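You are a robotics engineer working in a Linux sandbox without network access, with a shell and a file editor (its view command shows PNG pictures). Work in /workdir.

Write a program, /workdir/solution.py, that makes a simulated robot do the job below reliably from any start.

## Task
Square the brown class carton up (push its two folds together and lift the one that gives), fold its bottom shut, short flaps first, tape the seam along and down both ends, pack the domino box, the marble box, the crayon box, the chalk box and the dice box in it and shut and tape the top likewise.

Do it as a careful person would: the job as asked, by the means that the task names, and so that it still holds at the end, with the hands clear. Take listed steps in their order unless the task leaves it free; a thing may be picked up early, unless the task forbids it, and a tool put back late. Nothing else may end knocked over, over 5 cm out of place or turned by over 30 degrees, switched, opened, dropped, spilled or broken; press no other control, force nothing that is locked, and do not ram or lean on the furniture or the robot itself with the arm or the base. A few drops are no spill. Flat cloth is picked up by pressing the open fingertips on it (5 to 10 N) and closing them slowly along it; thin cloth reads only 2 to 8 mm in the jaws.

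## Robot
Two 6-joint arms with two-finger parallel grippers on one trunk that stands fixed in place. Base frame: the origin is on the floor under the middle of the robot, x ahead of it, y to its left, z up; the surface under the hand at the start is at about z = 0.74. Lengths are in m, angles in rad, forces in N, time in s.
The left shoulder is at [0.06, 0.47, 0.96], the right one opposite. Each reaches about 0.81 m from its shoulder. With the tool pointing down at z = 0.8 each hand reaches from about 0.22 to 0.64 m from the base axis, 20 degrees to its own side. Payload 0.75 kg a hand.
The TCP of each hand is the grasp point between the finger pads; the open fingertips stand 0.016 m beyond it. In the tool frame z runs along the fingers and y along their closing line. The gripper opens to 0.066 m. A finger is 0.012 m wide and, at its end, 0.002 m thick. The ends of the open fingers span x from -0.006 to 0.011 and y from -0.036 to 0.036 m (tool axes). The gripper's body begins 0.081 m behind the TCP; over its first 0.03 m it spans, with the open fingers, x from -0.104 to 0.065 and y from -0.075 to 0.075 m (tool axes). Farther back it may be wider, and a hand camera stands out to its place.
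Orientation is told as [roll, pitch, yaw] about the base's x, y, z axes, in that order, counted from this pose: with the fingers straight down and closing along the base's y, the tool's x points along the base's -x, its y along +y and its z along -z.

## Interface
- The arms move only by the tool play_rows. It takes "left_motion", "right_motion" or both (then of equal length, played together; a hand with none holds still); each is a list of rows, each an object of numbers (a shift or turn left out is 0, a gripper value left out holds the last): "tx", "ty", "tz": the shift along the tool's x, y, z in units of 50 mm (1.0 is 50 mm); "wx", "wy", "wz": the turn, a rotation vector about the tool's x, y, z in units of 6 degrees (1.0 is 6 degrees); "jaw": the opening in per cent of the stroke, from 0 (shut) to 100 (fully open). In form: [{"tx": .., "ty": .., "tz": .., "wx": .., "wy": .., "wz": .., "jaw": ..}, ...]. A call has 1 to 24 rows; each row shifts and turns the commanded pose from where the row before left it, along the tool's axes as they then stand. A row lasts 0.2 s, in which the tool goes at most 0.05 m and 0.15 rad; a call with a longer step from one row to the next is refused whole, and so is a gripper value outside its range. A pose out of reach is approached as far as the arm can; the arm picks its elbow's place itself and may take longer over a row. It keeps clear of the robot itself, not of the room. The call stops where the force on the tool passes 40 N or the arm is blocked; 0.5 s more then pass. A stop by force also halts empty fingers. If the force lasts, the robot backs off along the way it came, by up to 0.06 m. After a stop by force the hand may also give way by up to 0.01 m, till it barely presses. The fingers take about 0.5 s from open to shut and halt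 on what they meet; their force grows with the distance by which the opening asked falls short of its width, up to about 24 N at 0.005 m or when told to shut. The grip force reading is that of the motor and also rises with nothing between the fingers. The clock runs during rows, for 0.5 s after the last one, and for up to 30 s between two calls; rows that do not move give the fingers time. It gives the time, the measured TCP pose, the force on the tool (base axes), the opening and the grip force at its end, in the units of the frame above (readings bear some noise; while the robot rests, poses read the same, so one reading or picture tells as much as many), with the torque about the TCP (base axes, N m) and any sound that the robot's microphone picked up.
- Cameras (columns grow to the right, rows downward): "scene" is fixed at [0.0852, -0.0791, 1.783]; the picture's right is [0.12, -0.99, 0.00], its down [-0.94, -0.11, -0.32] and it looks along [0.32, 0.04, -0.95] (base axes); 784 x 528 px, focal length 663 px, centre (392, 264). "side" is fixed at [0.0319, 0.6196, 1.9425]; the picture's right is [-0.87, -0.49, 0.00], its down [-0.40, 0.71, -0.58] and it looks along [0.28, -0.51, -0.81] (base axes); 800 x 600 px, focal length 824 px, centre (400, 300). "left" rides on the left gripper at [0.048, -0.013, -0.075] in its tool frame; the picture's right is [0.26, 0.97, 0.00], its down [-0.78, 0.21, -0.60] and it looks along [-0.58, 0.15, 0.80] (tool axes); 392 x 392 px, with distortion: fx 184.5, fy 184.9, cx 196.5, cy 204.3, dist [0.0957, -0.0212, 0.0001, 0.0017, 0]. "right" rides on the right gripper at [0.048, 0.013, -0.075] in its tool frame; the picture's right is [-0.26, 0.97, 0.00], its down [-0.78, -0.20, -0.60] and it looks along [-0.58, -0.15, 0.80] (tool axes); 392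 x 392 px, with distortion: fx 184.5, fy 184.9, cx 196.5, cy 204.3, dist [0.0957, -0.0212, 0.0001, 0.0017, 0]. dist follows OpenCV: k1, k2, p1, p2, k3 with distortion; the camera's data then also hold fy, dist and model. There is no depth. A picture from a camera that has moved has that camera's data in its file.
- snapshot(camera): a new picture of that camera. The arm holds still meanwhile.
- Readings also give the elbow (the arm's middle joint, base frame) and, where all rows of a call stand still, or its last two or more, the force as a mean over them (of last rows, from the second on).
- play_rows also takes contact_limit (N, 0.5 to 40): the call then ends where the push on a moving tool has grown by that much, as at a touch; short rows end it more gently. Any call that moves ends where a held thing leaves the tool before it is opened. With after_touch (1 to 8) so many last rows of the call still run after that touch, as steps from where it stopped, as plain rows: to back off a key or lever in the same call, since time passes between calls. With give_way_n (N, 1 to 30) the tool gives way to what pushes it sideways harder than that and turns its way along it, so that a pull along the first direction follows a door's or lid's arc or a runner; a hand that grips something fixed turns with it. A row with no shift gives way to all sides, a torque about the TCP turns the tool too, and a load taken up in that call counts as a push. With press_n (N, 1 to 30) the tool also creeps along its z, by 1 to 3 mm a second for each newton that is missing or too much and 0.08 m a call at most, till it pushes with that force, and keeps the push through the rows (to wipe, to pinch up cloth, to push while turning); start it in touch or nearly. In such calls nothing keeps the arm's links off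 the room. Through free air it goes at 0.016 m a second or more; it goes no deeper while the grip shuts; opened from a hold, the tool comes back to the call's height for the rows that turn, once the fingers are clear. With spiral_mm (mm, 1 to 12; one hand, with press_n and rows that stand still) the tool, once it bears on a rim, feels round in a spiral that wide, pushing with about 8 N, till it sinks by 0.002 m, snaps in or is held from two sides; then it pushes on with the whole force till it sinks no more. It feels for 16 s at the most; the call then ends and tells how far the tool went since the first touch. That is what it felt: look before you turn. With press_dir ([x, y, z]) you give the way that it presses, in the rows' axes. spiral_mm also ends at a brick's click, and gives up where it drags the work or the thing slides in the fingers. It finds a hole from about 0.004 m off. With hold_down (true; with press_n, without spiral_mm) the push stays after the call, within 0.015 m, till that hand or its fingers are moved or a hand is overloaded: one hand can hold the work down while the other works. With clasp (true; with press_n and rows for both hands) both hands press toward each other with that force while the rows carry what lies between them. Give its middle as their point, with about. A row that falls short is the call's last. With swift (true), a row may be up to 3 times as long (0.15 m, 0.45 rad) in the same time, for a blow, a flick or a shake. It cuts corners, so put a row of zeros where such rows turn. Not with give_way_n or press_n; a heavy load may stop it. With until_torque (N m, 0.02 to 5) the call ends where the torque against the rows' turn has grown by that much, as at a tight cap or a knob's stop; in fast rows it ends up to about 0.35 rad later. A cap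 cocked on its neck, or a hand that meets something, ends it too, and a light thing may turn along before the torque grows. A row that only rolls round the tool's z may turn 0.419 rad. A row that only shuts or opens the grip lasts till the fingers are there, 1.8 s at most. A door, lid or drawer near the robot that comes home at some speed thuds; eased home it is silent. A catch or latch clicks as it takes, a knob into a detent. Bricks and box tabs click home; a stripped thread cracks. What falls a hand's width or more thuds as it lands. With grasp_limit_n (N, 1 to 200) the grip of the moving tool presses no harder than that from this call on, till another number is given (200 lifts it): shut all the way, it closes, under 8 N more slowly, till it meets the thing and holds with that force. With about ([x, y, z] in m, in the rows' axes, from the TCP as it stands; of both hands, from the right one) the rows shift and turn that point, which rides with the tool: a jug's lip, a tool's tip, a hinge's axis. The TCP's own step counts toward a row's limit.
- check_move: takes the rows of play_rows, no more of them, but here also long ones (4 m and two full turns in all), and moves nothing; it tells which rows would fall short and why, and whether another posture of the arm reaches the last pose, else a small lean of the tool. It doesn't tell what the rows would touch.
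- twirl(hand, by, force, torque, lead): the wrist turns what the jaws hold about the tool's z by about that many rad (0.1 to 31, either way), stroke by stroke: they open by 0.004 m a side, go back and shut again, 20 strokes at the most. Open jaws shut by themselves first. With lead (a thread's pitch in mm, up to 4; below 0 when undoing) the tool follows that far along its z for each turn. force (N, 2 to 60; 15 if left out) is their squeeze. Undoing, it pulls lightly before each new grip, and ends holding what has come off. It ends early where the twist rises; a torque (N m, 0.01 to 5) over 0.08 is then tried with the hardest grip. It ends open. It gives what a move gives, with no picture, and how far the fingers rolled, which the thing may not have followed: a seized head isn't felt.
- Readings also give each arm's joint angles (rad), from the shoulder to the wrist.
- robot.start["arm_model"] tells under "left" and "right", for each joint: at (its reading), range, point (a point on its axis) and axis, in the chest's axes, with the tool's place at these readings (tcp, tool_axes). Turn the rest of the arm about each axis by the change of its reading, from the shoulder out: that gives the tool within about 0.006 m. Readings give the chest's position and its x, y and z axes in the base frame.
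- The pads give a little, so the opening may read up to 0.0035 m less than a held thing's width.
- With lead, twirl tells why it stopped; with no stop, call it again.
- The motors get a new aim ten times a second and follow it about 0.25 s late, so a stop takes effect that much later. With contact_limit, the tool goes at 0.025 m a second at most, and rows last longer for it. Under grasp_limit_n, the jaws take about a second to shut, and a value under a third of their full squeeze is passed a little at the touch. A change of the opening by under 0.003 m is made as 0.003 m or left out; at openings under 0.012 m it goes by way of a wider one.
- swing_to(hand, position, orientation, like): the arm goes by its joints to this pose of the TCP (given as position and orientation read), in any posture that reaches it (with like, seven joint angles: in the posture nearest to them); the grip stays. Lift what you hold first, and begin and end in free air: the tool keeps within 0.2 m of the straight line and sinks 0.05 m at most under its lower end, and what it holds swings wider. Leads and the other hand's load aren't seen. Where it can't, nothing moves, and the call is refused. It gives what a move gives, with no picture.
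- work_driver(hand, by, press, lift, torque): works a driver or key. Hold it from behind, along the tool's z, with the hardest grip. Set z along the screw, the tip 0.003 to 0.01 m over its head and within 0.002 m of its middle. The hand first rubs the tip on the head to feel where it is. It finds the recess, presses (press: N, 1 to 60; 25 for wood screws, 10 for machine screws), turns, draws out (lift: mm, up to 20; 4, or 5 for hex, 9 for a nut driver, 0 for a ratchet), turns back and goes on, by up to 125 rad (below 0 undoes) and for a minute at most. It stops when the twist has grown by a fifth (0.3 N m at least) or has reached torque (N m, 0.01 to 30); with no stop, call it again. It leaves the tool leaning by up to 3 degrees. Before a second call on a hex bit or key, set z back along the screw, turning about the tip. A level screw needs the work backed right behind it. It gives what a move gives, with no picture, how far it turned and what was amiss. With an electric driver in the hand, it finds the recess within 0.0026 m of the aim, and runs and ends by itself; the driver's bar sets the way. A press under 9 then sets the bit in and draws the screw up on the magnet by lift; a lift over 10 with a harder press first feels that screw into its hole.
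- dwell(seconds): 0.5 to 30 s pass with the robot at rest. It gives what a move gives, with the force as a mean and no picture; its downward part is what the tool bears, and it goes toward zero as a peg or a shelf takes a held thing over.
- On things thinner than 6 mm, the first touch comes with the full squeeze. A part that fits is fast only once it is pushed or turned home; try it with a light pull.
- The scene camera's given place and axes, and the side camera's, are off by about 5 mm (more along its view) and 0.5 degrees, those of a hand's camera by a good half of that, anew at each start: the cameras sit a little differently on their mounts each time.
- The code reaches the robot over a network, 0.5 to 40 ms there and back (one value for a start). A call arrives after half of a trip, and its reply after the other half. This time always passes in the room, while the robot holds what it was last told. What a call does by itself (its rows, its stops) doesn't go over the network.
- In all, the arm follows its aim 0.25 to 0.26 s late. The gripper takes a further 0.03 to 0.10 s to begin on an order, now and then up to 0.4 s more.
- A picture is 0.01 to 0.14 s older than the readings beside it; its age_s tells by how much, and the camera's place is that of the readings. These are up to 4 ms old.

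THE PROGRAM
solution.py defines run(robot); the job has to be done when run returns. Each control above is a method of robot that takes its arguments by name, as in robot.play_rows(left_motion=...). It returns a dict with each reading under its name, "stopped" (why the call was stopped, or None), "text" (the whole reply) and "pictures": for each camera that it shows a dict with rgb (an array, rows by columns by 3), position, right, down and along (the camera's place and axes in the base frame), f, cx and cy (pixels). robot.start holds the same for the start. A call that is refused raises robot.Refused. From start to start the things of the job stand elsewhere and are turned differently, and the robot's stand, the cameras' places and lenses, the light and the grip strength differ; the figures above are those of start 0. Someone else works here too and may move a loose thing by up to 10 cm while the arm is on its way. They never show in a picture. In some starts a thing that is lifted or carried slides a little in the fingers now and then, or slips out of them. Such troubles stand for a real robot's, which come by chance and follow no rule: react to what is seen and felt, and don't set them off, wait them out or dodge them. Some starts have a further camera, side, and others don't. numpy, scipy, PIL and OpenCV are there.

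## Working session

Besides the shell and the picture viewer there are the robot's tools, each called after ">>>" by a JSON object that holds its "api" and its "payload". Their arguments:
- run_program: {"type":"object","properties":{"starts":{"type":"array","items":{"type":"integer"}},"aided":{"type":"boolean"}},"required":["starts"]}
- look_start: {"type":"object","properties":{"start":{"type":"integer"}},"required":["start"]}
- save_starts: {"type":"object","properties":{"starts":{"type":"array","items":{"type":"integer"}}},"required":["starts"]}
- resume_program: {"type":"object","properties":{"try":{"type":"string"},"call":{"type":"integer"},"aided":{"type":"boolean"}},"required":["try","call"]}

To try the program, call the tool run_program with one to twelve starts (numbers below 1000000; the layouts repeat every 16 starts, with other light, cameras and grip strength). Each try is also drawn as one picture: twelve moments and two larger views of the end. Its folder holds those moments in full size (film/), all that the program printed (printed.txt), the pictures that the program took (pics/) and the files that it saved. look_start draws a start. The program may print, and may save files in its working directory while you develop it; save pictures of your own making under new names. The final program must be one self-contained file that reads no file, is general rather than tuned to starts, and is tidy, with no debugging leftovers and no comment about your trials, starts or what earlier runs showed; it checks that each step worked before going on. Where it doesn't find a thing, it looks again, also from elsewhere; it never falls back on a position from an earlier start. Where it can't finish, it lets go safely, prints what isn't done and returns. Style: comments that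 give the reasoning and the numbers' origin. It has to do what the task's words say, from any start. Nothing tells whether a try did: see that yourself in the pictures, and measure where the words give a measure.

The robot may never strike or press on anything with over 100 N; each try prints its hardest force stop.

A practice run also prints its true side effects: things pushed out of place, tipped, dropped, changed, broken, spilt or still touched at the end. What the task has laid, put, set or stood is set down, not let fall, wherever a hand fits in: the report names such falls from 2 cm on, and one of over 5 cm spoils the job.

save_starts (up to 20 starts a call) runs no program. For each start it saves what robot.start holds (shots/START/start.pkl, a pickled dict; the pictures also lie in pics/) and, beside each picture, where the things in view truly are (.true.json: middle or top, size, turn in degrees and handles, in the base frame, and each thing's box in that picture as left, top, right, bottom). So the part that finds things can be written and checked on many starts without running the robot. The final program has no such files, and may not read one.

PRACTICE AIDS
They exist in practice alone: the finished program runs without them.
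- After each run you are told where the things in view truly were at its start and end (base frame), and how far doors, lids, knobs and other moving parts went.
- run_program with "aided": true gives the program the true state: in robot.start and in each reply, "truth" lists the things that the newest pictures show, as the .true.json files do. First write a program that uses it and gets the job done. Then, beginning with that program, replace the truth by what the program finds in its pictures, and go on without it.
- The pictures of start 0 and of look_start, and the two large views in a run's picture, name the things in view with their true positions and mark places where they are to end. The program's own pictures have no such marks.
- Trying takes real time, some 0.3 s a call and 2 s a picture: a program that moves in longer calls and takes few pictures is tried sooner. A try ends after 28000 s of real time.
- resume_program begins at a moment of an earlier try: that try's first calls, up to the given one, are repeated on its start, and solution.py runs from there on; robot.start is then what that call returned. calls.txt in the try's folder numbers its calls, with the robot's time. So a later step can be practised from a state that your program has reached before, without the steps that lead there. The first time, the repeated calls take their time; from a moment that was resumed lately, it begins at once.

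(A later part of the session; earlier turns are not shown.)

```bash
cd /workdir && sed -n '/# -------------------------------------------------------- packing/,/def return_gun/p' src/40_job.py
```

```text
    # -------------------------------------------------------- packing
    def floor(self, place):
        """The height of what a box at this place stands on."""
        if self.carton.holds(place):
            return FLOOR
        return TABLE + BOARD[2] * (self.things['board'].distance([level(place) + TABLE * Z]) <= 0)

    def box_in(self, views, name, near=None):
        def where(place):       # the gun is as blue as the chalk box
            return 0.15 < place[0] < 0.85 and abs(place[1]) < 0.8 and min(self.things[part].distance([place]) for part in ('gun', 'reel')) > 0.01

        return self.eyes.box_in(views, name, self.floor, where, near)

    def room_at_box(self, hand, name, pose, floor=-1):
        """The fingers pass between the boxes by a near look, and need less room there than elsewhere."""
        def rooms():
            yield reach(hand, [backed(pose, 0.06), pose, shifted(pose, 0.05 * Z)]) - 0.003
            hull = np.vstack([hand_points(each, STROKE) for each in (pose, backed(pose, 0.06))])
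            yield min(self.clearance(hull, ['beyond', 'board', name]) + 0.014, self.carton.block().distance(hull) + 0.005)
        return least_of(rooms(), floor)

    def room_for_box(self, box, but):
        return min(self.clearance(box.footprint(), but), self.carton.block().distance(box.footprint())) + 0.005

    def stowing_grip(self, name, box):
        """The room that the right hand has for its better hold on a box that is to be stowed, and that hold."""
        return max((self.room_at_box('right', name, box_grip(box, *grip)), grip) for grip in ((1, PACKING_PITCH, -1), (-1, PACKING_PITCH, -1)))

    def fetching_grip(self, name, box):
        """The same for the left hand, which only moves a box on the table and is free in its hold."""
        def room(grip, floor=-1):
            return self.room_at_box('left', name, box_grip(box, *grip), floor)

        grips = ((toward, pitch, camera, tilt) for tilt in (0, 8, -8, 15, -15) for pitch in (25, 15, 35, 45) for camera in (-1, 1) for toward in (1, -1))
        grip = roomiest(grips, room, f'take the {name} box', enough=0.021, least=-1)
        return room(grip), grip

    def plan_hand_over(self, name, grip):
        """A place on the table where the left hand, with this hold, can leave a box for the right hand."""
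        size = BOXES[name]

        def room(spot, floor):
            def rooms():
                yield np.linalg.norm(level(spot.top - self.things[name].top))      # it is of no use where it lies
                yield self.room_for_box(spot, [name])
                yield self.room_at_box('left', name, box_grip(spot, 1, *grip[1:3]), floor)
                yield self.stowing_grip(name, spot)[0]
            return least_of(rooms(), floor)

        grid = itertools.product(np.arange(0.25, 0.56, 0.01), np.arange(-0.08, 0.16, 0.01), range(0, 211, 10))
        spots = (Block(np.array([x, y, TABLE + size[2]]), yaw, *size)
                 for x, y, yaw in sorted(grid, key=lambda g: np.hypot(g[0] - 0.31, g[1] - 0.08) + abs(g[2] - 70) / 1500))
        spot = roomiest(spots, room, f'hand the {name} box over', enough=0.021)
        self.note('hand over', name, grip, spot.top, spot.yaw, room(spot, -1))
        return spot

    def draw_out(self, name):
        """Drag a box that lies too close to something to where it can be taken. The fingertips bear on its top,
        one behind the other along it, and the hand leans to the side to which it goes."""
        box = self.things[name]

        def stroke(side, out, along, pitch, camera):
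            across = side * way(box.yaw + 90)
            start = tip_at(box.top + 0.016 * Z, frame(lean(across, pitch), camera * across))
            return start, shifted(start, out * across + along * way(box.yaw))

        def room(option, floor):
            def rooms():
                start, end = stroke(*option[1:])
                goal = replace(box, top=box.top + end[0] - start[0])
                yield self.room_for_box(goal, [name, 'board'] if self.floor(box.top) > TABLE else [name]) + 0.005
                yield from (self.room_at_box(option[0], name, pose, floor) for pose in (start, end))
                yield max(self.stowing_grip(name, goal)[0], self.fetching_grip(name, goal)[0])
            return least_of(rooms(), floor)

        options = ((hand, side, out, along, pitch, camera) for along in (0, 0.03, -0.03, 0.06, -0.06) for out in (0.03, 0.045, 0.06, 0.015)
                   for pitch in (10, 25) for hand, side, camera in itertools.product(HANDS, (1, -1), (1, -1)))
        hand, *option = roomiest(options, room, f'take the {name} box', enough=0.021)
        self.note('draw out', hand, option, room((hand, *option), -1))
        self.drag(hand, *stroke(*option), 55)
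        self.find_box(name)

    def find_box(self, name):
        near = self.things[name].top
        self.things[name] = self.eyes.search(f'the {name} box', lambda views: self.box_in(views, name), HANDS[int(near[1] < 0)],
                                             near, self.carton.rim + FLAP + 0.04)

    def take(self, hand, name, grip):
        """Pick a box up; the fingers have 5 mm to spare on either side, so the hand looks from near by first.
        Returns False if the box turns out to be elsewhere."""
        arms, box = self.arms, self.things[name]
        pose = self.clear_of(hand, box_grip(box, *grip), 0.07)
        above = self.raised(hand, pose, 0.18 if hand == 'right' else 0.08)
        arms.travel({hand: above}, {hand: 100})
        arms.go(hand, pose)
        arms.settle(hand, rounds=2)
        seen = self.box_in([self.eyes.view(hand)], name, box)
        if seen is None or np.linalg.norm(seen.top - box.top) > 0.025 or abs(near_angle(seen.yaw - box.yaw, 0, 180)) > 15:
            arms.go(hand, above)
            self.park(hand)
            if seen is None:
                self.find_box(name)
            else:
                self.things[name] = seen
            return False
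        box = self.things[name] = replace(seen, yaw=near_angle(seen.yaw, box.yaw, 180))
        pose = box_grip(box, *grip)
        arms.go(hand, backed(pose, 0.032), step=0.02)
        arms.settle(hand, tolerance=0.002)
        arms.go(hand, pose, step=0.012)
        for _ in range(2):
            if arms.force(hand)[2] > 6 and arms.missing(hand)[2] < -0.008:      # the arm has strayed, and a finger is on the box
                arms.correct(hand, free=Z)
                arms.follow({hand: [backed(pose, 0.032), pose]}, step=0.012)
        arms.settle(hand, rounds=1, tolerance=0.002)
        arms.settle(hand, rounds=2, tolerance=0.009)
        self.note('at box', arms.missing(hand), arms.force(hand))
        if arms.missing(hand)[2] < -0.009:
            raise Snag(f'a finger has come down on the {name} box')
        arms.grip({hand: 0})
        if not -0.006 < arms.width(hand) - box.width < 0.009:      # the pads give, and a tilted hand reads more
            raise Snag(f'the {name} box is not in the fingers')
        self.load = hand, lambda: self.set_down(hand, box_grip(box, *grip[:3]))
        arms.go(hand, self.raised(hand, pose, ALOFT), step=0.02)
        return True

    def set_down(self, hand, pose):
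        arms = self.arms
        arms.travel({hand: self.raised(hand, pose, ALOFT + 0.06 * (hand == 'right'))}, step=0.03)
        arms.go(hand, shifted(pose, 0.02 * Z), step=0.025)
        arms.settle(hand, rounds=2)
        arms.go(hand, shifted(pose, -0.003 * Z), step=0.008)
        arms.let_go({hand: 100})
        self.load = None
        arms.go(hand, self.clear_of(hand, arms.aim[hand], 0.05), step=0.02)
        arms.go(hand, self.raised(hand, arms.aim[hand], 0.16 if hand == 'right' else 0.08))

    def stow(self, name):
        arms, path = self.arms, stowing(self.carton, name)
        arms.go('right', self.raised('right', arms.aim['right'], path[0][0][2] - arms.aim['right'][0][2] + 0.01), step=0.025)
        arms.travel({'right': path[0]}, step=0.03)
        arms.settle('right', rounds=2)
        # Friction keeps a sinking arm about 12 mm above its aim, until the bias has made up for that. At the
        # end the box may rest on the edge of another one, as long as the flaps shut over it.
        spare = self.carton.rim - 0.014 - slot(self.carton, name).top[2]
        for pose, above in zip(path[1:], (0.022, 0.022, 0.022, spare)):
            arms.go('right', pose, step=0.012)
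            self.note('stow', arms.missing('right'), arms.force('right'))
            if arms.missing('right')[2] < -above:
                raise Snag(f'the {name} box has met something on its way in')
            arms.correct('right', free=Z if arms.force('right')[2] > 4 else None)
        arms.let_go({'right': 100 * min(1, (BOXES[name][1] + 0.011) / STROKE)})
        self.load = None
        arms.follow({'right': [backed(path[-1], 0.03), shifted(path[2], 0.01 * Z), path[1], path[0]]}, step=0.015)

    def get_box(self, name):
        """Get a box into the right hand, by way of the table if only the left hand reaches it."""
        needed = 0.018
        for _ in range(7):
            room, grip = self.stowing_grip(name, self.things[name])
            left_room, left_grip = self.fetching_grip(name, self.things[name])
            if max(room, left_room) < 0.008:
                self.draw_out(name)
            elif room > min(needed, left_room):
                if self.take('right', name, grip):
                    return
                needed = 0.018
            else:
                spot = self.plan_hand_over(name, left_grip)
                if self.take('left', name, left_grip):
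                    self.things[name], needed = spot, 0
                    self.set_down('left', box_grip(spot, 1, *left_grip[1:3]))
                    self.park('left')
        raise Snag(f'the {name} box is never where it was seen')

    def pack(self, name):
        self.true_up()
        self.keep_at_bench(0.008)
        for other in [each for each in BOXES if each in self.things and each != name]:
            self.things[other] = self.box_in([self.eyes.view()], other) or self.things[other]
        self.find_box(name)
        if self.carton.holds(self.things[name].top):
            del self.things[name]
            return
        self.get_box(name)
        self.stow(name)
        self.arms.grip({'right': 100})
        seen = self.box_in([self.eyes.view('right')], name, slot(self.carton, name))
        self.note('packed', seen and (seen.top - slot(self.carton, name).top) @ turn(Z, self.carton.yaw))
        if seen is None or not self.carton.holds(seen.top):
            raise Snag(f'the {name} box is not to be seen in the carton')
        del self.things[name]
        self.park()
        self.carton = self.eyes.carton(self.carton)

    # -------------------------------------------------------- the whole of it
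    def come_away(self):
        """Put back what is carried, let go and park. Each move is tried, whatever became of the one before."""
        arms = self.arms
        moves = []
        if self.load and arms.width(self.load[0]) > 0.012:
            carrier, put_back = self.load
            moves += [lambda: arms.go(carrier, self.raised(carrier, arms.pose(carrier), max(0.06, 1.03 - arms.pose(carrier)[0][2])), step=0.02), put_back]
        for hand in reversed(HANDS):       # the right hand pushes, the left one holds
            arms.yield_up(hand)
            if np.linalg.norm(arms.pose(hand)[0] - PARKED[hand][0]) > 0.05:
                opening = arms.width(hand) + (0.045 if 0.0012 < arms.width(hand) < 0.012 else 0.012)       # a flap needs more than a box
                moves += [lambda hand=hand, opening=opening: arms.let_go({hand: 100 * min(1, opening / STROKE)}),
                          lambda hand=hand: arms.go(hand, self.raised(hand, self.clear_of(hand, arms.pose(hand), 0.03), 0.03), step=0.015),
                          lambda hand=hand: arms.go(hand, self.raised(hand, arms.pose(hand), max(0.06, 1.05 - arms.pose(hand)[0][2])))]
        for move in moves + [self.park]:
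            try:
                move()
            except Snag as snag:
                print(f'While coming away: {snag}.')
        self.load = None

    def look_again(self):
        try:
            self.carton = self.eyes.carton(self.carton)
        except Snag:
            if self.carton.corner < 80:      # while it is slanted it may topple, and is then squared up anew
                self.blank, self.carton = self.eyes.tube(self.eyes.blank()), None
            else:
                raise

    def persist(self, what, step):
        """Every step sets out from what is seen, so that it can be tried again. Returns whether it has been done."""
        for attempt in range(9):
            try:
                if attempt and self.carton:
                    self.look_again()
                step()
                return True
            except (Snag, ValueError, cv2.error) as snag:       # a picture that shows too little makes a fit fail
                print(f'Trying to {what}: {snag}.')
                self.note('SNAG', what, snag, trail(snag))
                self.check('snag')
                self.come_away()
        return False

    def steps(self):
        def sealing(side):
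            return [(f'shut the {side} and tape one half of it', self.tape_half), ('turn the carton round', self.turn_round),
                    (f'tape the other half of the {side}', self.tape_half)]

        return [('look round', self.survey), ('square the carton up', self.square), ('stand the carton up', self.stand_up),
                ('pull the carton square', self.true_up), *sealing('bottom'), ('turn the carton over', self.turn_over),
                *((f'pack the {name} box', partial(self.pack, name)) for name in BOXES), *sealing('top'),
                ('put the tape gun back', self.return_gun)]


def run(robot):
    job = Job(robot)
    steps = job.steps()
    while steps and job.persist(*steps[0]):
        del steps[0]
    print('Not done: ' + '; '.join(what for what, _ in steps) + '.' if steps else 'The carton is packed and taped.')
```

View /workdir/v/m.png

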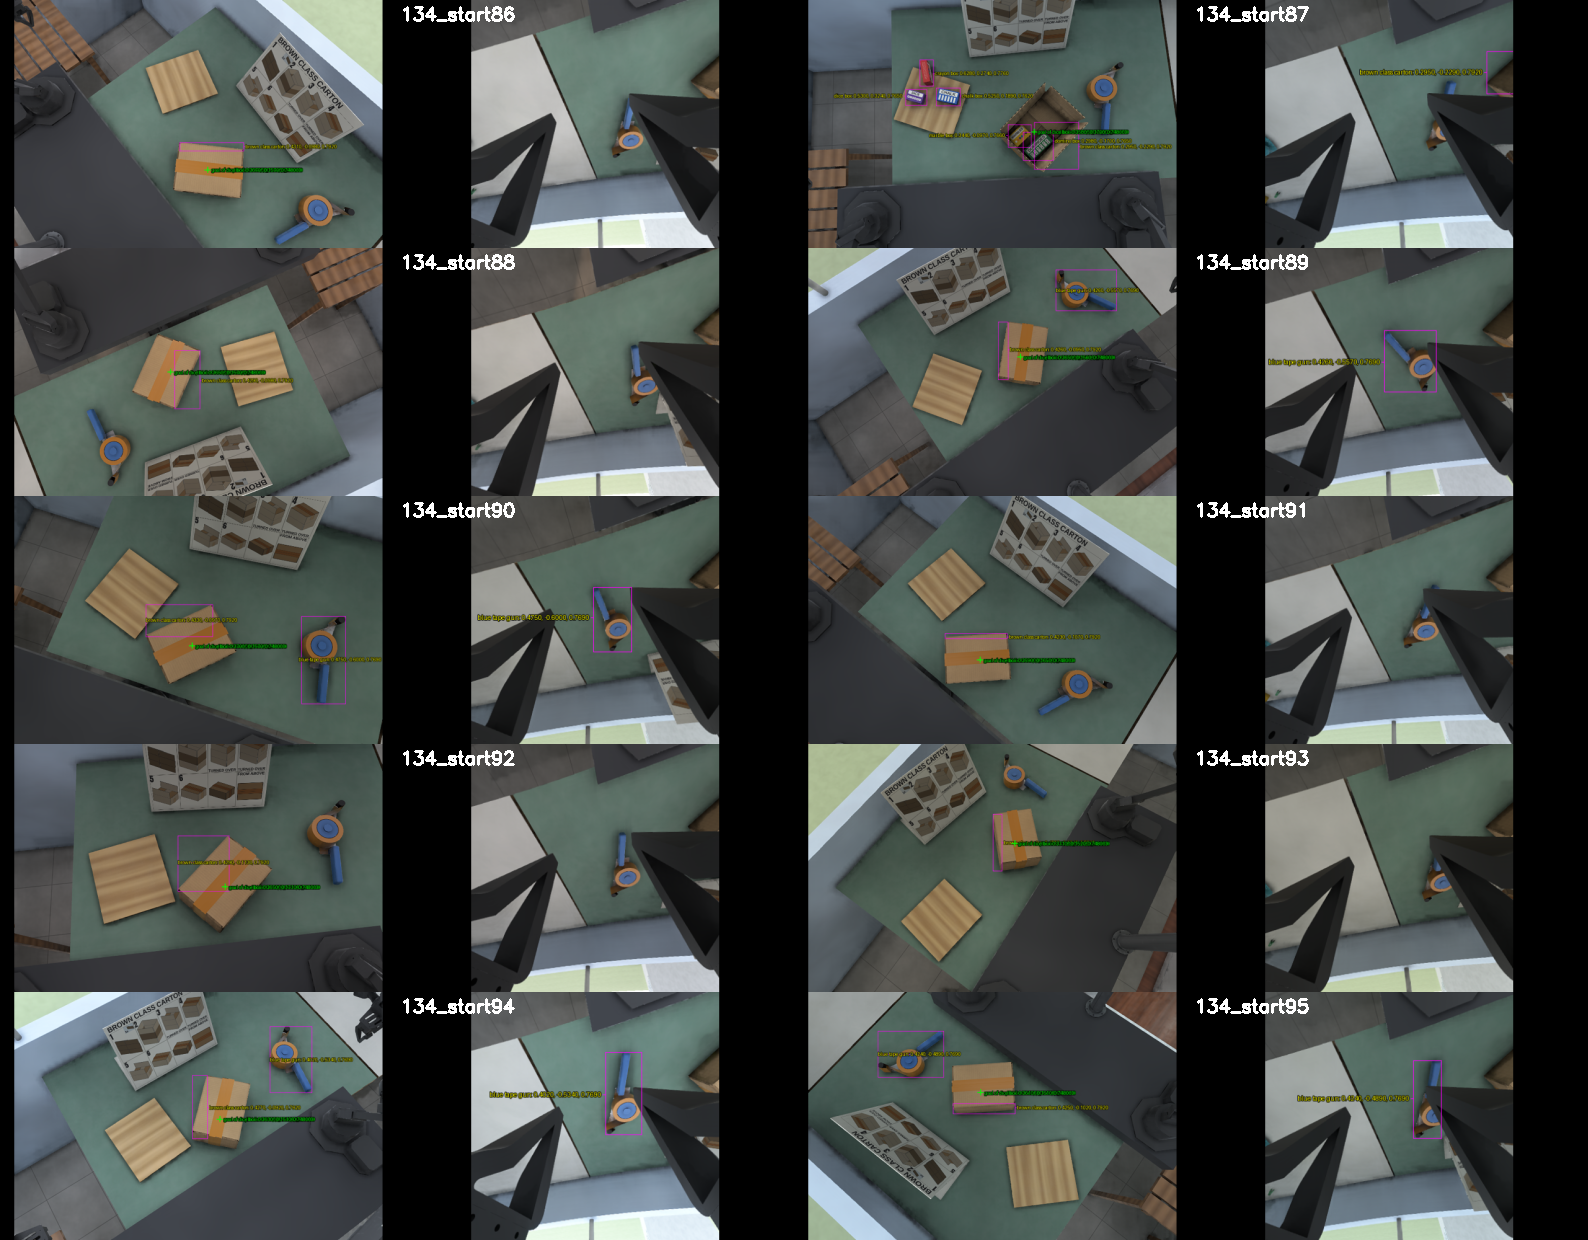

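```bash
cd /workdir && cp v/m.png v/ends134.png; grep -n "snapshot" runs/134_start87/calls.txt | awk -F: '{print $2}' | awk '$1>=600{printf "%s(%s) ",$1,$2}'; echo; P=runs/134_start87/pics; python3 - <<'E'
import cv2,json,numpy as np
P='/workdir/runs/134_start87/pics/'
ims=[]
for n in ['674_scene','680_left','692_scene','697_left','708_scene','713_left','728_scene','733_left','744_scene','749_left','757_left','765_left']:
    im=cv2.imread(P+n+'.png')
    if 'scene' in n: im=cv2.resize(im[90:290,190:390],(392,392),interpolation=cv2.INTER_CUBIC)
    cv2.putText(im,n,(5,20),0,0.6,(255,255,0),2); ims.append(im)
cv2.imwrite('/workdir/v/a.png',np.vstack([np.hstack(ims[i:i+4]) for i in range(0,12,4)]))
E
```

```text
605(1048.3) 626(1080.6) 628(1085.6) 634(1096.2) 646(1113.3) 651(1123.6) 662(1139.2) 667(1149.5) 682(1168.1) 687(1178.6) 698(1194.2) 703(1205.2) 711(1222.0) 719(1238.5) 730(1254.5) 734(1264.5) 742(1282.5) 753(1300.7) 758(1311.3) 766(1329.7) 779(1349.2) 784(1360.1) 792(1379.7) 800(1399.2) 808(1419.3) 816(1438.8) 824(1458.3) 835(1477.2) 840(1488.4) 848(1507.5) 
```

View /workdir/v/a.png

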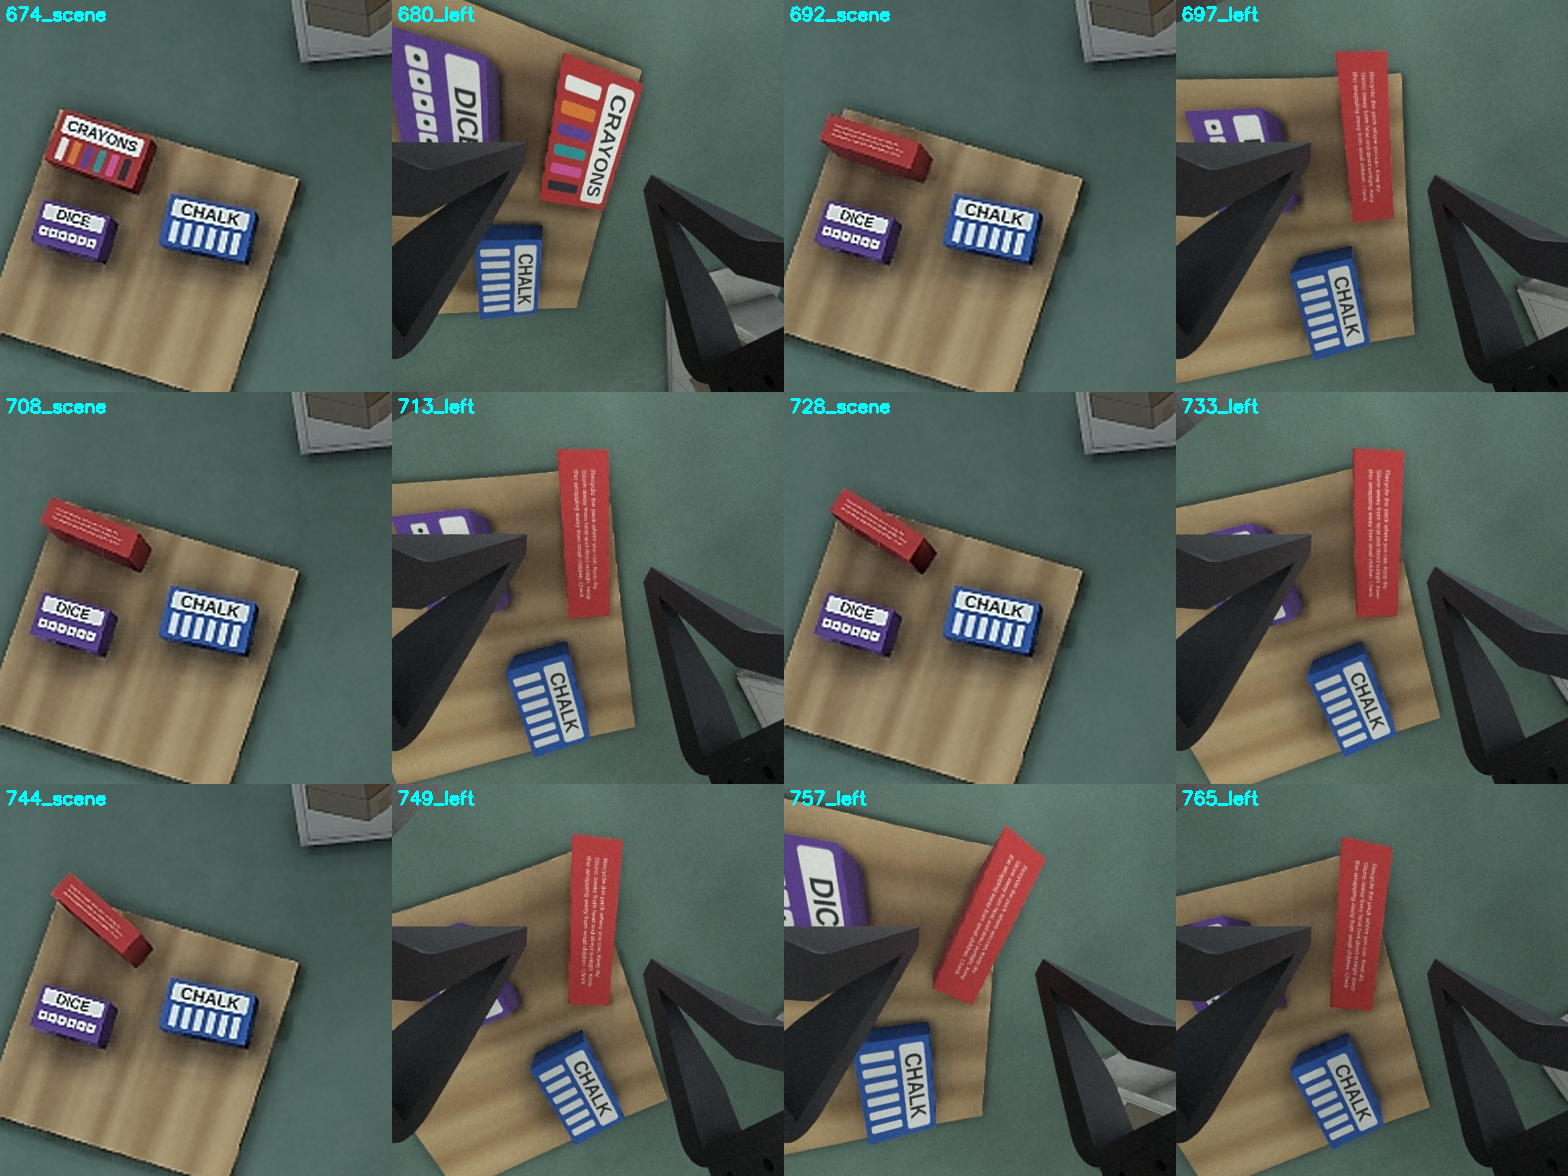

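```bash
cd /workdir && cat dev/r.py | head -30; ls runs/134_start87; python3 dev/r.py 134_start87 629 660 l 2>&1 | cut -c1-200; grep -n "^BOXES" -A3 src/*.py; grep -n "def box_grip" -A16 src/*.py; grep -n "def box_in" -A42 src/32_eyes.py
```

```text
# r.py RUN FROM TO [l|r|-] : the log between these calls, in short
import sys,re,glob
a=sys.argv; keep=a[4] if len(a)>4 else 'lr'
for l in open(sorted(glob.glob(f'/workdir/runs/{a[1]}*'))[-1]+'/log.txt'):
    w=l.split()
    if not w or not w[0].isdigit() or not int(a[2])<=int(w[0])<=int(a[3]): continue
    if w[1]=='~':
        if w[2] not in keep: continue
        l=re.sub(r't=\S+ |rot \[.*?\] ','',l); l=l if len(a)>5 else l.split(' q [')[0]
    print(re.sub(r'\s+',' ',l).replace('[ ','[')[:170])
calls.txt
film
film.png
pics
printed.txt
solution.py
Traceback (most recent call last):
  File "/workdir/dev/r.py", line 4, in <module>
    for l in open(sorted(glob.glob(f'/workdir/runs/{a[1]}*'))[-1]+'/log.txt'):
             ~~~~^^^^^^^^^^^^^^^^^^^^^^^^^^^^^^^^^^^^^^^^^^^^^^^^^^^^^^^^^^^^
FileNotFoundError: [Errno 2] No such file or directory: '/workdir/runs/134_start87/log.txt'
src/20_things.py:12:BOXES = {'domino': (0.115, 0.05, 0.036), 'marble': (0.075, 0.054, 0.038), 'crayon': (0.095, 0.055, 0.028),
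src/20_things.py-13-         'chalk': (0.088, 0.052, 0.026), 'dice': (0.07, 0.044, 0.032)}
src/20_things.py-14-BOARD = (0.24, 0.26, 0.009)
src/20_things.py-15-
src/30_poses.py:101:def box_grip(box, toward, pitch, camera, tilt=0):
src/30_poses.py-102-    """Fingers across a box, their tips up to 19 mm under its top. The hand leans by `pitch` toward one end (1 or -1),
src/30_poses.py-103-    which leaves the box level, and by `tilt` to the side. `camera` is 1 with the camera toward that end, or else -1."""
src/30_poses.py-104-    along, depth = toward * way(box.yaw), min(0.019, box.height - 0.003 - FINGER * abs(sin(tilt)))
src/30_poses.py-105-    return tip_at(box.top - depth * Z, turn(along, tilt) @ frame(lean(along, pitch), camera * along))
src/30_poses.py-106-
src/30_poses.py-107-
src/30_poses.py-108-# Toward which end and which side of the carton each box goes. Boxes of like height lie side by side, so that the
src/30_poses.py-109-# finger between them clears the first one's edge. There is no room left on the floor for the dice box.
src/30_poses.py-110-SLOTS = {'domino': (-1, -1), 'marble': (-1, 1), 'crayon': (1, 1), 'chalk': (1, -1), 'dice': (1, 1)}
src/30_poses.py-111-ALOFT = 0.15            # a box that is carried so high passes over the others even when it swings and the arm sags
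src/30_poses.py-112-PACKING_PITCH = 16      # the hand leans away from the carton's end by this, for its camera to pass the short flap
src/30_poses.py-113-
src/30_poses.py-114-
src/30_poses.py-115-def slot(carton, name):
src/30_poses.py-116-    """A box in its place in the carton: 12 mm from the end wall, or on the crayon box."""
src/30_poses.py-117-    (end, side), (length, width, height) = SLOTS[name], BOXES[name]
394:    def box_in(views, name, floor, where, near=None):
395-        """The box whose foot is at the height floor(place), at a place that where(place) allows. Its label is white."""
396-        size = BOXES[name]
397-
398-        def box(values):
399-            return Block(level(values) + Z * (floor(level(values)) + size[2]), values[2], *size)
400-
401-        spots = [spot for view in views for spot in view.blobs(name, near.top[2] if near else TABLE + size[2]) if where(spot)]
402-        starts = [(*spot[:2], yaw) for spot in spots for yaw in range(0, 180, 20)] + ([(*near.top[:2], near.yaw)] if near else [])
403-        sights = [(view, np.where(view.colour(name), 1, 0.4 * view.white() - 0.6 * view.colour('card', 'table'))) for view in views]
404-        values, share = match(sights, lambda v: box(v).shape(), starts, (0.008, 0.008, 8))
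405-        note('box', name, values, share)
406-        return box(values) if share > 0.1 else None
407-
408-    @staticmethod
409-    def board_in(views, boxes, blank):
410-        """The board is brown as the carton is, and the boxes stand on it."""
411-        def board(values):
412-            return Block(level(values) + Z * (TABLE + BOARD[2]), values[2], *BOARD)
413-
414-        sights = [(view, (view.colour('card') + view.mask([box.shape()[0] for box in boxes])).clip(0, 1) * (1 - view.mask(blank.shape()))
415-                   - view.colour('table')) for view in views]
416-        middle = np.mean([box.top for box in boxes], axis=0)
417-        values, share = match(sights, lambda v: board(v).shape(), [(*middle[:2], yaw) for yaw in range(0, 180, 15)], (0.015, 0.015, 6))
418-        note('board', values, share)
419-        return board(values) if share > 0.6 else None
420-
421-    def goods(self, blank):
422-        def find(views):
423-            found = {name: self.box_in(views, name, lambda place: TABLE + BOARD[2], lambda place: 0.2 < place[0] < 0.8 and -0.2 < place[1] < 0.7)
424-                     for name in BOXES}
425-            found['board'] = all(found.values()) and self.board_in(views, list(found.values()), blank)
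426-            return found if all(found.values()) else None
427-
428-        return self.search('one of the boxes', find, 'left', np.array([0.48, 0.2, TABLE]))
```

```bash
cd /workdir && cat dev/build.py; sed -n 1,200p dev/tail.py | cut -c1-200 | head -150; python3 dev/build.py
```

```text
# build.py [run step] [-l last] : src/*.py + dev/tail.py -> solution.py ; prints the call to resume from
import sys,glob,re
a=sys.argv[1:]; last=None
if '-l' in a: i=a.index('-l'); last=int(a[i+1]); del a[i:i+2]
res=None; steps=None
if '-s' in a: i=a.index('-s'); steps=a[i+1]; del a[i:i+2]
if a:
    run=sorted(glob.glob('/workdir/runs/'+a[0]+'*'))[-1].split('/')[-1]; res=(run,int(a[1]))
    for l in open(f'/workdir/runs/{run}/log.txt'):
        if re.match(r'\d+ #### (step|end) %s\b'%a[1],l): print('resume',run,'call',l.split()[0])
s=''.join(open(f).read() for f in sorted(glob.glob('/workdir/src/*.py')))+open('/workdir/dev/tail.py').read()+(open('/workdir/dev/exp.py').read() if steps else '')+f'\nRESUME={res!r}\nLAST={last!r}\nSTEPS={steps!r}\n'
open('/workdir/solution.py','w').write(s); compile(s,'solution.py','exec')


# ================================================================ development only
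import os, pickle, time, traceback
np.set_printoptions(precision=3, suppress=True, linewidth=200)
LOG = open('log.txt', 'w', buffering=1)
COUNT = [0]; RAW = open('raw.pkl', 'wb')
def fmt(a):
    if isinstance(a, (float, np.floating)): return '%.3f' % a
    if isinstance(a, Carton): return 'C(%.3f,%.3f y%.1f c%.0f %s)' % (*a.middle[:2], a.yaw, a.corner, ' '.join('%s%.0f' % (k[0].upper(), v) for k, v in a.flaps.items()))
    if isinstance(a, Clasp): return 'K(%s p%d g%d c%d)' % (a.out[:2].round(), a.pitch, a.give, a.camera)
    if isinstance(a, dict): return fmt(tuple(a.values()))
    if isinstance(a, Blank): return 'B(%.3f,%.3f y%.1f c%.0f)' % (*a.middle[:2], a.yaw, a.corner)
    if isinstance(a, tuple): return '(' + ' '.join(map(fmt, a)) + ')'
    return str(a)
def note(*a): print(COUNT[0], *map(fmt, a), file=LOG)
_call = Arms.call
def call(self, name, **k):
    try: reply = _call(self, name, **k)
    finally: COUNT[0] += 1
    if name == 'snapshot':
        LASTSHOT[0] = reply; os.makedirs('shots', exist_ok=True); p = reply['pictures'][k['camera']]
        cv2.imwrite('shots/%04d_%s.jpg' % (COUNT[0], k['camera']), p['rgb'][..., ::-1], [cv2.IMWRITE_JPEG_QUALITY, 97])
        pickle.dump(dict(picture={a: b for a, b in p.items() if a != 'rgb'}, truth=reply.get('truth'), joints={h: self.joints(h) for h in HANDS}, offsets=self.offsets), open('shots/%04d.pkl' % COUNT[0
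    for l in reply['text'].split('\n'):
        if not l.startswith(('left_', 'right_', 'chest', 'time_s', 'taken', 'left joints allow', 'right joints allow', 'stops so far')) and l: note('  !!', l[:200])
    return reply
Arms.call = call
_follow = Arms.follow
def follow(self, paths, *a, **k):
    try: _follow(self, paths, *a, **k)
    finally:
        pickle.dump(dict(call=COUNT[0], sent=dict(self.sent), offsets=self.offsets, reply={k: v for k, v in self.reply.items() if k.startswith(('left_', 'right_'))}), RAW); RAW.flush()
        for h in paths:
            p = self.pose(h); note('    ~', h[0], 't=%.1f' % self.reply['time_s'], 'at', p[0], 'miss', ((paths[h][-1][0] - p[0]) * 1000).round().astype(int), 'rot', Rotation.from_matrix(paths[h][-1][1
                 'bias', (self.bias[h][0] * 1000).round().astype(int), 'F', self.force(h).round().astype(int), 'w %.4f' % self.width(h), 'q', self.joints(h).round(1))
Arms.follow = follow
Job.note = staticmethod(note)

class Truth:
    "what the truth lists of the newest pictures say"
    def __init__(s, arms): s.arms = arms; s.all = {}; s.take(arms.reply)
    def take(s, r):
        new = {t['name'].replace('brown class carton ', ''): t for t in r.get('truth') or []}; s.all.update(new); return new
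    def look(s, cams=('scene', 'side', 'right', 'left'), tag=None):
        T = {}; pics = {}
        for c in cams:
            if c != cams[0] and len(cams) > 1 and (tag in ('blank', 'goods') or sum('flap' in k for k in T) >= 5 and any('wall' in k for k in T)): break
            try: r = s.arms.call('snapshot', camera=c)
            except Snag: continue
            T.update(s.take(r)); pics[c] = r['pictures'][c]
        if False:
            os.makedirs('looks', exist_ok=True)
            pickle.dump(dict(truth=T, pictures={k: {a: b for a, b in p.items() if a != 'rgb'} for k, p in pics.items()}, call=COUNT[0], tag=tag,
                             poses={h: s.arms.pose(h) for h in HANDS}, widths={h: s.arms.width(h) for h in HANDS}), open('looks/%d.pkl' % COUNT[0], 'wb'))
        return T
    @staticmethod
    def walls(T):
        "centre of each wall and the carton's own axes u (left->right wall) and a (to the top flaps)"
        W = {}; u = a = d = None
        for w in ('front', 'back', 'left', 'right'):
            for e, sg in (('bottom', 1), ('top', -1)):
                t = T.get(f'{w} {e} flap')
                if t:
                    ax = np.array(t['axis'])
                    if w == 'front': u = -sg * ax
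                    if w == 'back': u = sg * ax
                    if w == 'left': d = sg * ax
                    if w == 'right': d = -sg * ax
            t = T.get(w + ' wall')
            if t: a = -np.array(t['axis'])
        if a is None and u is not None and d is not None: a = unit(np.cross(d, u))
        if a is None: return None
        for w in ('front', 'back', 'left', 'right'):
            for e, sg in (('bottom', 1), ('top', -1)):
                t = T.get(f'{w} {e} flap')
                if t: W[w] = np.array(t['pivot']) + sg * a * (0.0505 if w in ('front', 'back') else 0.047)
            t = T.get(w + ' wall')
            if t: W[w] = np.array(t['centre'])
        th = [t['now'] if w != 'back' else 180 - t['now'] for w in ('left', 'right', 'back') for t in [T.get(w + ' wall')] if t]
        th = np.mean(th) if th else np.degrees(np.arccos(np.clip(unit(u) @ unit(d), -1, 1)))
        if 'left' in W and 'right' in W: u = W['right'] - W['left']
        if u is None: u = turn(a, th) @ d
        u = unit(u); d = turn(a, -th) @ u
        off = dict(front=-WIDTH / 2 * d, back=WIDTH / 2 * d, left=-LENGTH / 2 * u, right=LENGTH / 2 * u)
        return np.mean([W[w] - off[w] for w in W], axis=0), u, d, a, th
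    def state(s, T, guess=None):
        got = s.walls(T)
        if got is None:
            t, i = T.get('brown class carton'), T.get('inside')
            if not t and not i: return None
            u = way((t or i)['yaw']); th = getattr(guess, 'corner', 90.0)
            if (t['tilt'] < 45) if t else isinstance(guess, Blank):
                return Blank(level(t['centre'] if t else np.array(i['top']) + 0.0445 * np.cross(Z, u)), bearing(u), th)
            if not t or guess is None: return None
            if u @ way(-45) < 0: u = -u
            d = turn(Z, th) @ u; m = min((level(t['centre']) + k * WIDTH / 2 * d for k in (1, -1)), key=lambda m: np.linalg.norm(m - guess.middle))
            return Carton(m, bearing(u), t['centre'][2] + WALL / 2, th + 0.001, dict.fromkeys(ENDS + SIDES, np.nan))
        m, u, d, a, th = got
        if abs(a[2]) < 0.7: return Blank(level(m - WIDTH / 2 * d), bearing(u), th)
        e = 'bottom' if a[2] < 0 else 'top'; names = dict(left='left', right='right', near='front', far='back')
        if np.cross(u, d)[2] < 0: d = -d; th = 180 - th; names.update(near='back', far='front')
        if u @ way(-45) < 0: u = -u; names = dict(left='right', right='left', near=names['far'], far=names['near'])
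        return Carton(level(m), bearing(u), m[2] + WALL / 2, th, {k: T.get(f'{w} {e} flap', {}).get('now', np.nan) for k, w in names.items()})

def trail(e): return ' < '.join('%s:%d' % (f.name, f.lineno) for f in traceback.extract_tb(e.__traceback__)[::-1] if f.name not in ('follow', 'play', 'go', 'persist'))
def check(self, tag):
    if os.environ.get('DRY') or tag != 'snag': return
    T = TRUTH[0].look(('scene',), tag=tag); a = self.arms
    try: c = TRUTH[0].state(T, self.carton or self.blank)
    except Exception: c = None
    note('==', tag, 't=%.0f' % a.reply['time_s'], c,
         *['%s miss %s F %s w %.4f' % (h[0], (a.missing(h) * 1000).round().astype(int), a.force(h).round().astype(int), a.width(h)) for h in HANDS if np.linalg.norm(a.aim[h][0] - PARKED[h][0]) > 0.02]
Job.check = check
_fits = Eyes.fits
def fits(self, views, thing, share):
    got = _fits(self, views, thing, share); T = TRUTH[0].take(LASTSHOT[0]) if LASTSHOT[0] else {}
    try: c = TRUTH[0].walls(T) and TRUTH[0].state(T, thing)
    except Exception: c = None
    if c and type(c) is type(thing): note('      truth', c, 'err', ((thing.middle - c.middle)[:2] * 1000).round(), '%.1f' % near_angle(thing.yaw - c.yaw, 0, 180))
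    return got
Eyes.fits = fits
LASTSHOT = [None]
TRUTH = [None]

def run(robot):
    job = Job(robot); TRUTH[0] = Truth(job.arms); first = 0
    def state():
        return dict(job={k: (type(v).__name__, v) for k, v in vars(job).items() if k not in ('arms', 'eyes')}, arms={k: v for k, v in vars(job.arms).items() if k not in ('robot', 'reply')},
                    eyes={k: v for k, v in vars(job.eyes).items() if k not in ('arms', 'things', 'latest')}, reply={k: v for k, v in job.arms.reply.items() if k != 'pictures'}, count=COUNT[0], all=TRU
    class P(pickle.Pickler):
        def persistent_id(s, o): return (type(o).__name__, vars(o)) if type(o).__name__ in ('Block', 'Blank', 'Carton', 'Gun', 'Camera') else None
    class U(pickle.Unpickler):
        def persistent_load(s, p): o = object.__new__(globals()[p[0]]); vars(o).update(p[1]); return o
    if RESUME:
        first = RESUME[1]; d = U(open('/workdir/runs/%s/state/%d.pkl' % RESUME, 'rb')).load()
        vars(job).update({k: v[1] for k, v in d['job'].items()}); vars(job.arms).update(d['arms']); vars(job.eyes).update(d['eyes']); job.eyes.things = job.things; job.arms.reply = d['reply'] if 'left
    os.makedirs('state', exist_ok=True)
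    for i, step in list(enumerate([(s, eval('lambda: '+s,dict(globals(),j=job))) for s in STEPS.split(';')] if STEPS else job.steps()))[0 if STEPS else first:LAST]:
        P(open('state/%d.pkl' % i, 'wb')).dump(state()); note('#### step', i, step[0], 't=%.0f' % job.arms.reply['time_s']); t0 = time.process_time()
        try:
            if STEPS: step[1]()
            elif not job.persist(*step): raise Snag('given up')
        except Exception as e:
            note('FAILED', repr(e), ' < '.join('%s:%d' % (f.name, f.lineno) for f in traceback.extract_tb(e.__traceback__)[::-1])); print('failed', i, repr(e)); return
    P(open('state/%d.pkl' % (i + 1), 'wb')).dump(state()); note('#### end', i + 1)


def true_gun(g, guess):
    "axes of the gun from its centre, handle, yaw and tilt"
```

>>> {"api": "run_program", "payload": {"starts": [87]}}

```text
start 87: the program ran to its end; ended at 1958 s after 1158 calls; force stops 0; side effects: none; picture: runs/135_start87/film.png
truly, at the start (base frame, m): brown class carton middle [0.358, -0.093, 0.742], turned -81.0 degrees; domino box middle [0.428, 0.225, 0.767], turned -107.0 degrees; brown class carton inside top [0.314, -0.1, 0.828], turned -81.0 degrees; marble box middle [0.449, 0.358, 0.768], turned -114.0 degrees; crayon box middle [0.608, 0.298, 0.763], turned -112.0 degrees; chalk box middle [0.522, 0.191, 0.762], turned -105.0 degrees; dice box middle [0.527, 0.326, 0.765], turned -108.0 degrees; brown class carton left wall middle [0.353, -0.058, 0.749], turned to 2.0 degrees (shut 90.0, open 0.0); brown class carton front top flap middle [0.451, -0.079, 0.742], turned to 0.0 degrees (shut 90.0, open 0.0); brown class carton left top flap middle [0.442, -0.045, 0.749], turned to 0.0 degrees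 (shut 90.0, open 0.0); brown class carton back wall middle [0.384, -0.261, 0.752], turned to 178.0 degrees (shut 90.0, open 0.0); brown class carton front bottom flap middle [0.265, -0.107, 0.742], turned to 0.0 degrees (shut 90.0, open 0.0); brown class carton back top flap middle [0.476, -0.247, 0.752], turned to 0.0 degrees (shut 90.0, open 0.0); brown class carton left bottom flap middle [0.264, -0.072, 0.749], turned to 0.0 degrees (shut 90.0, open 0.0); goods board middle [0.506, 0.263, 0.744], turned 160.0 degrees; brown class carton back bottom flap middle [0.291, -0.275, 0.752], turned to 0.0 degrees (shut 90.0, open 0.0)
truly, at the end (base frame, m): brown class carton middle [0.422, -0.104, 0.792], turned -48.0 degrees; domino box middle [0.417, -0.17, 0.765], turned 129.0 degrees; brown class carton inside top [0.357, -0.162, 0.748], turned -48.0 degrees; crayon box middle [0.287, -0.153, 0.761], turned 132.0 degrees; chalk box middle [0.345, -0.089, 0.76], turned -48.0 degrees; dice box middle [0.293, -0.155, 0.791], turned -49.0 degrees
truly, parts that move: brown class carton left wall turns from 90 (shut) to 0 (open) degrees: 2 at the start, 2 to 135 on the way, 89.6 at the end; brown class carton front top flap turns from 90 (shut) to 0 (open) degrees: 0 at the start, -23.5 to 90.3 on the way, 90.2 at the end; brown class carton left top flap turns from 90 (shut) to 0 (open) degrees: 0 at the start, -0.8 to 109.4 on the way, 89.9 at the end; brown class carton back wall turns from 90 (shut) to 0 (open) degrees: 178 at the start, 45 to 178 on the way, 90.4 at the end; brown class carton front bottom flap turns from 90 (shut) to 0 (open) degrees: 0 at the start, -27.5 to 90.3 on the way, 90 at the end; brown class carton back top flap turns from 90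 (shut) to 0 (open) degrees: 0 at the start, -33.1 to 90.3 on the way, 90 at the end; brown class carton left bottom flap turns from 90 (shut) to 0 (open) degrees: 0 at the start, -5.1 to 125.6 on the way, 89.7 at the end; brown class carton back bottom flap turns from 90 (shut) to 0 (open) degrees: 0 at the start, -30.5 to 90.3 on the way, 90 at the end
Trying to pack the crayon box: the crayon box is not in the fingers.
Trying to pack the crayon box: the crayon box is not in the fingers.
Trying to pack the crayon box: the crayon box is not in the fingers.
Trying to pack the crayon box: a finger has come down on the crayon box.
```

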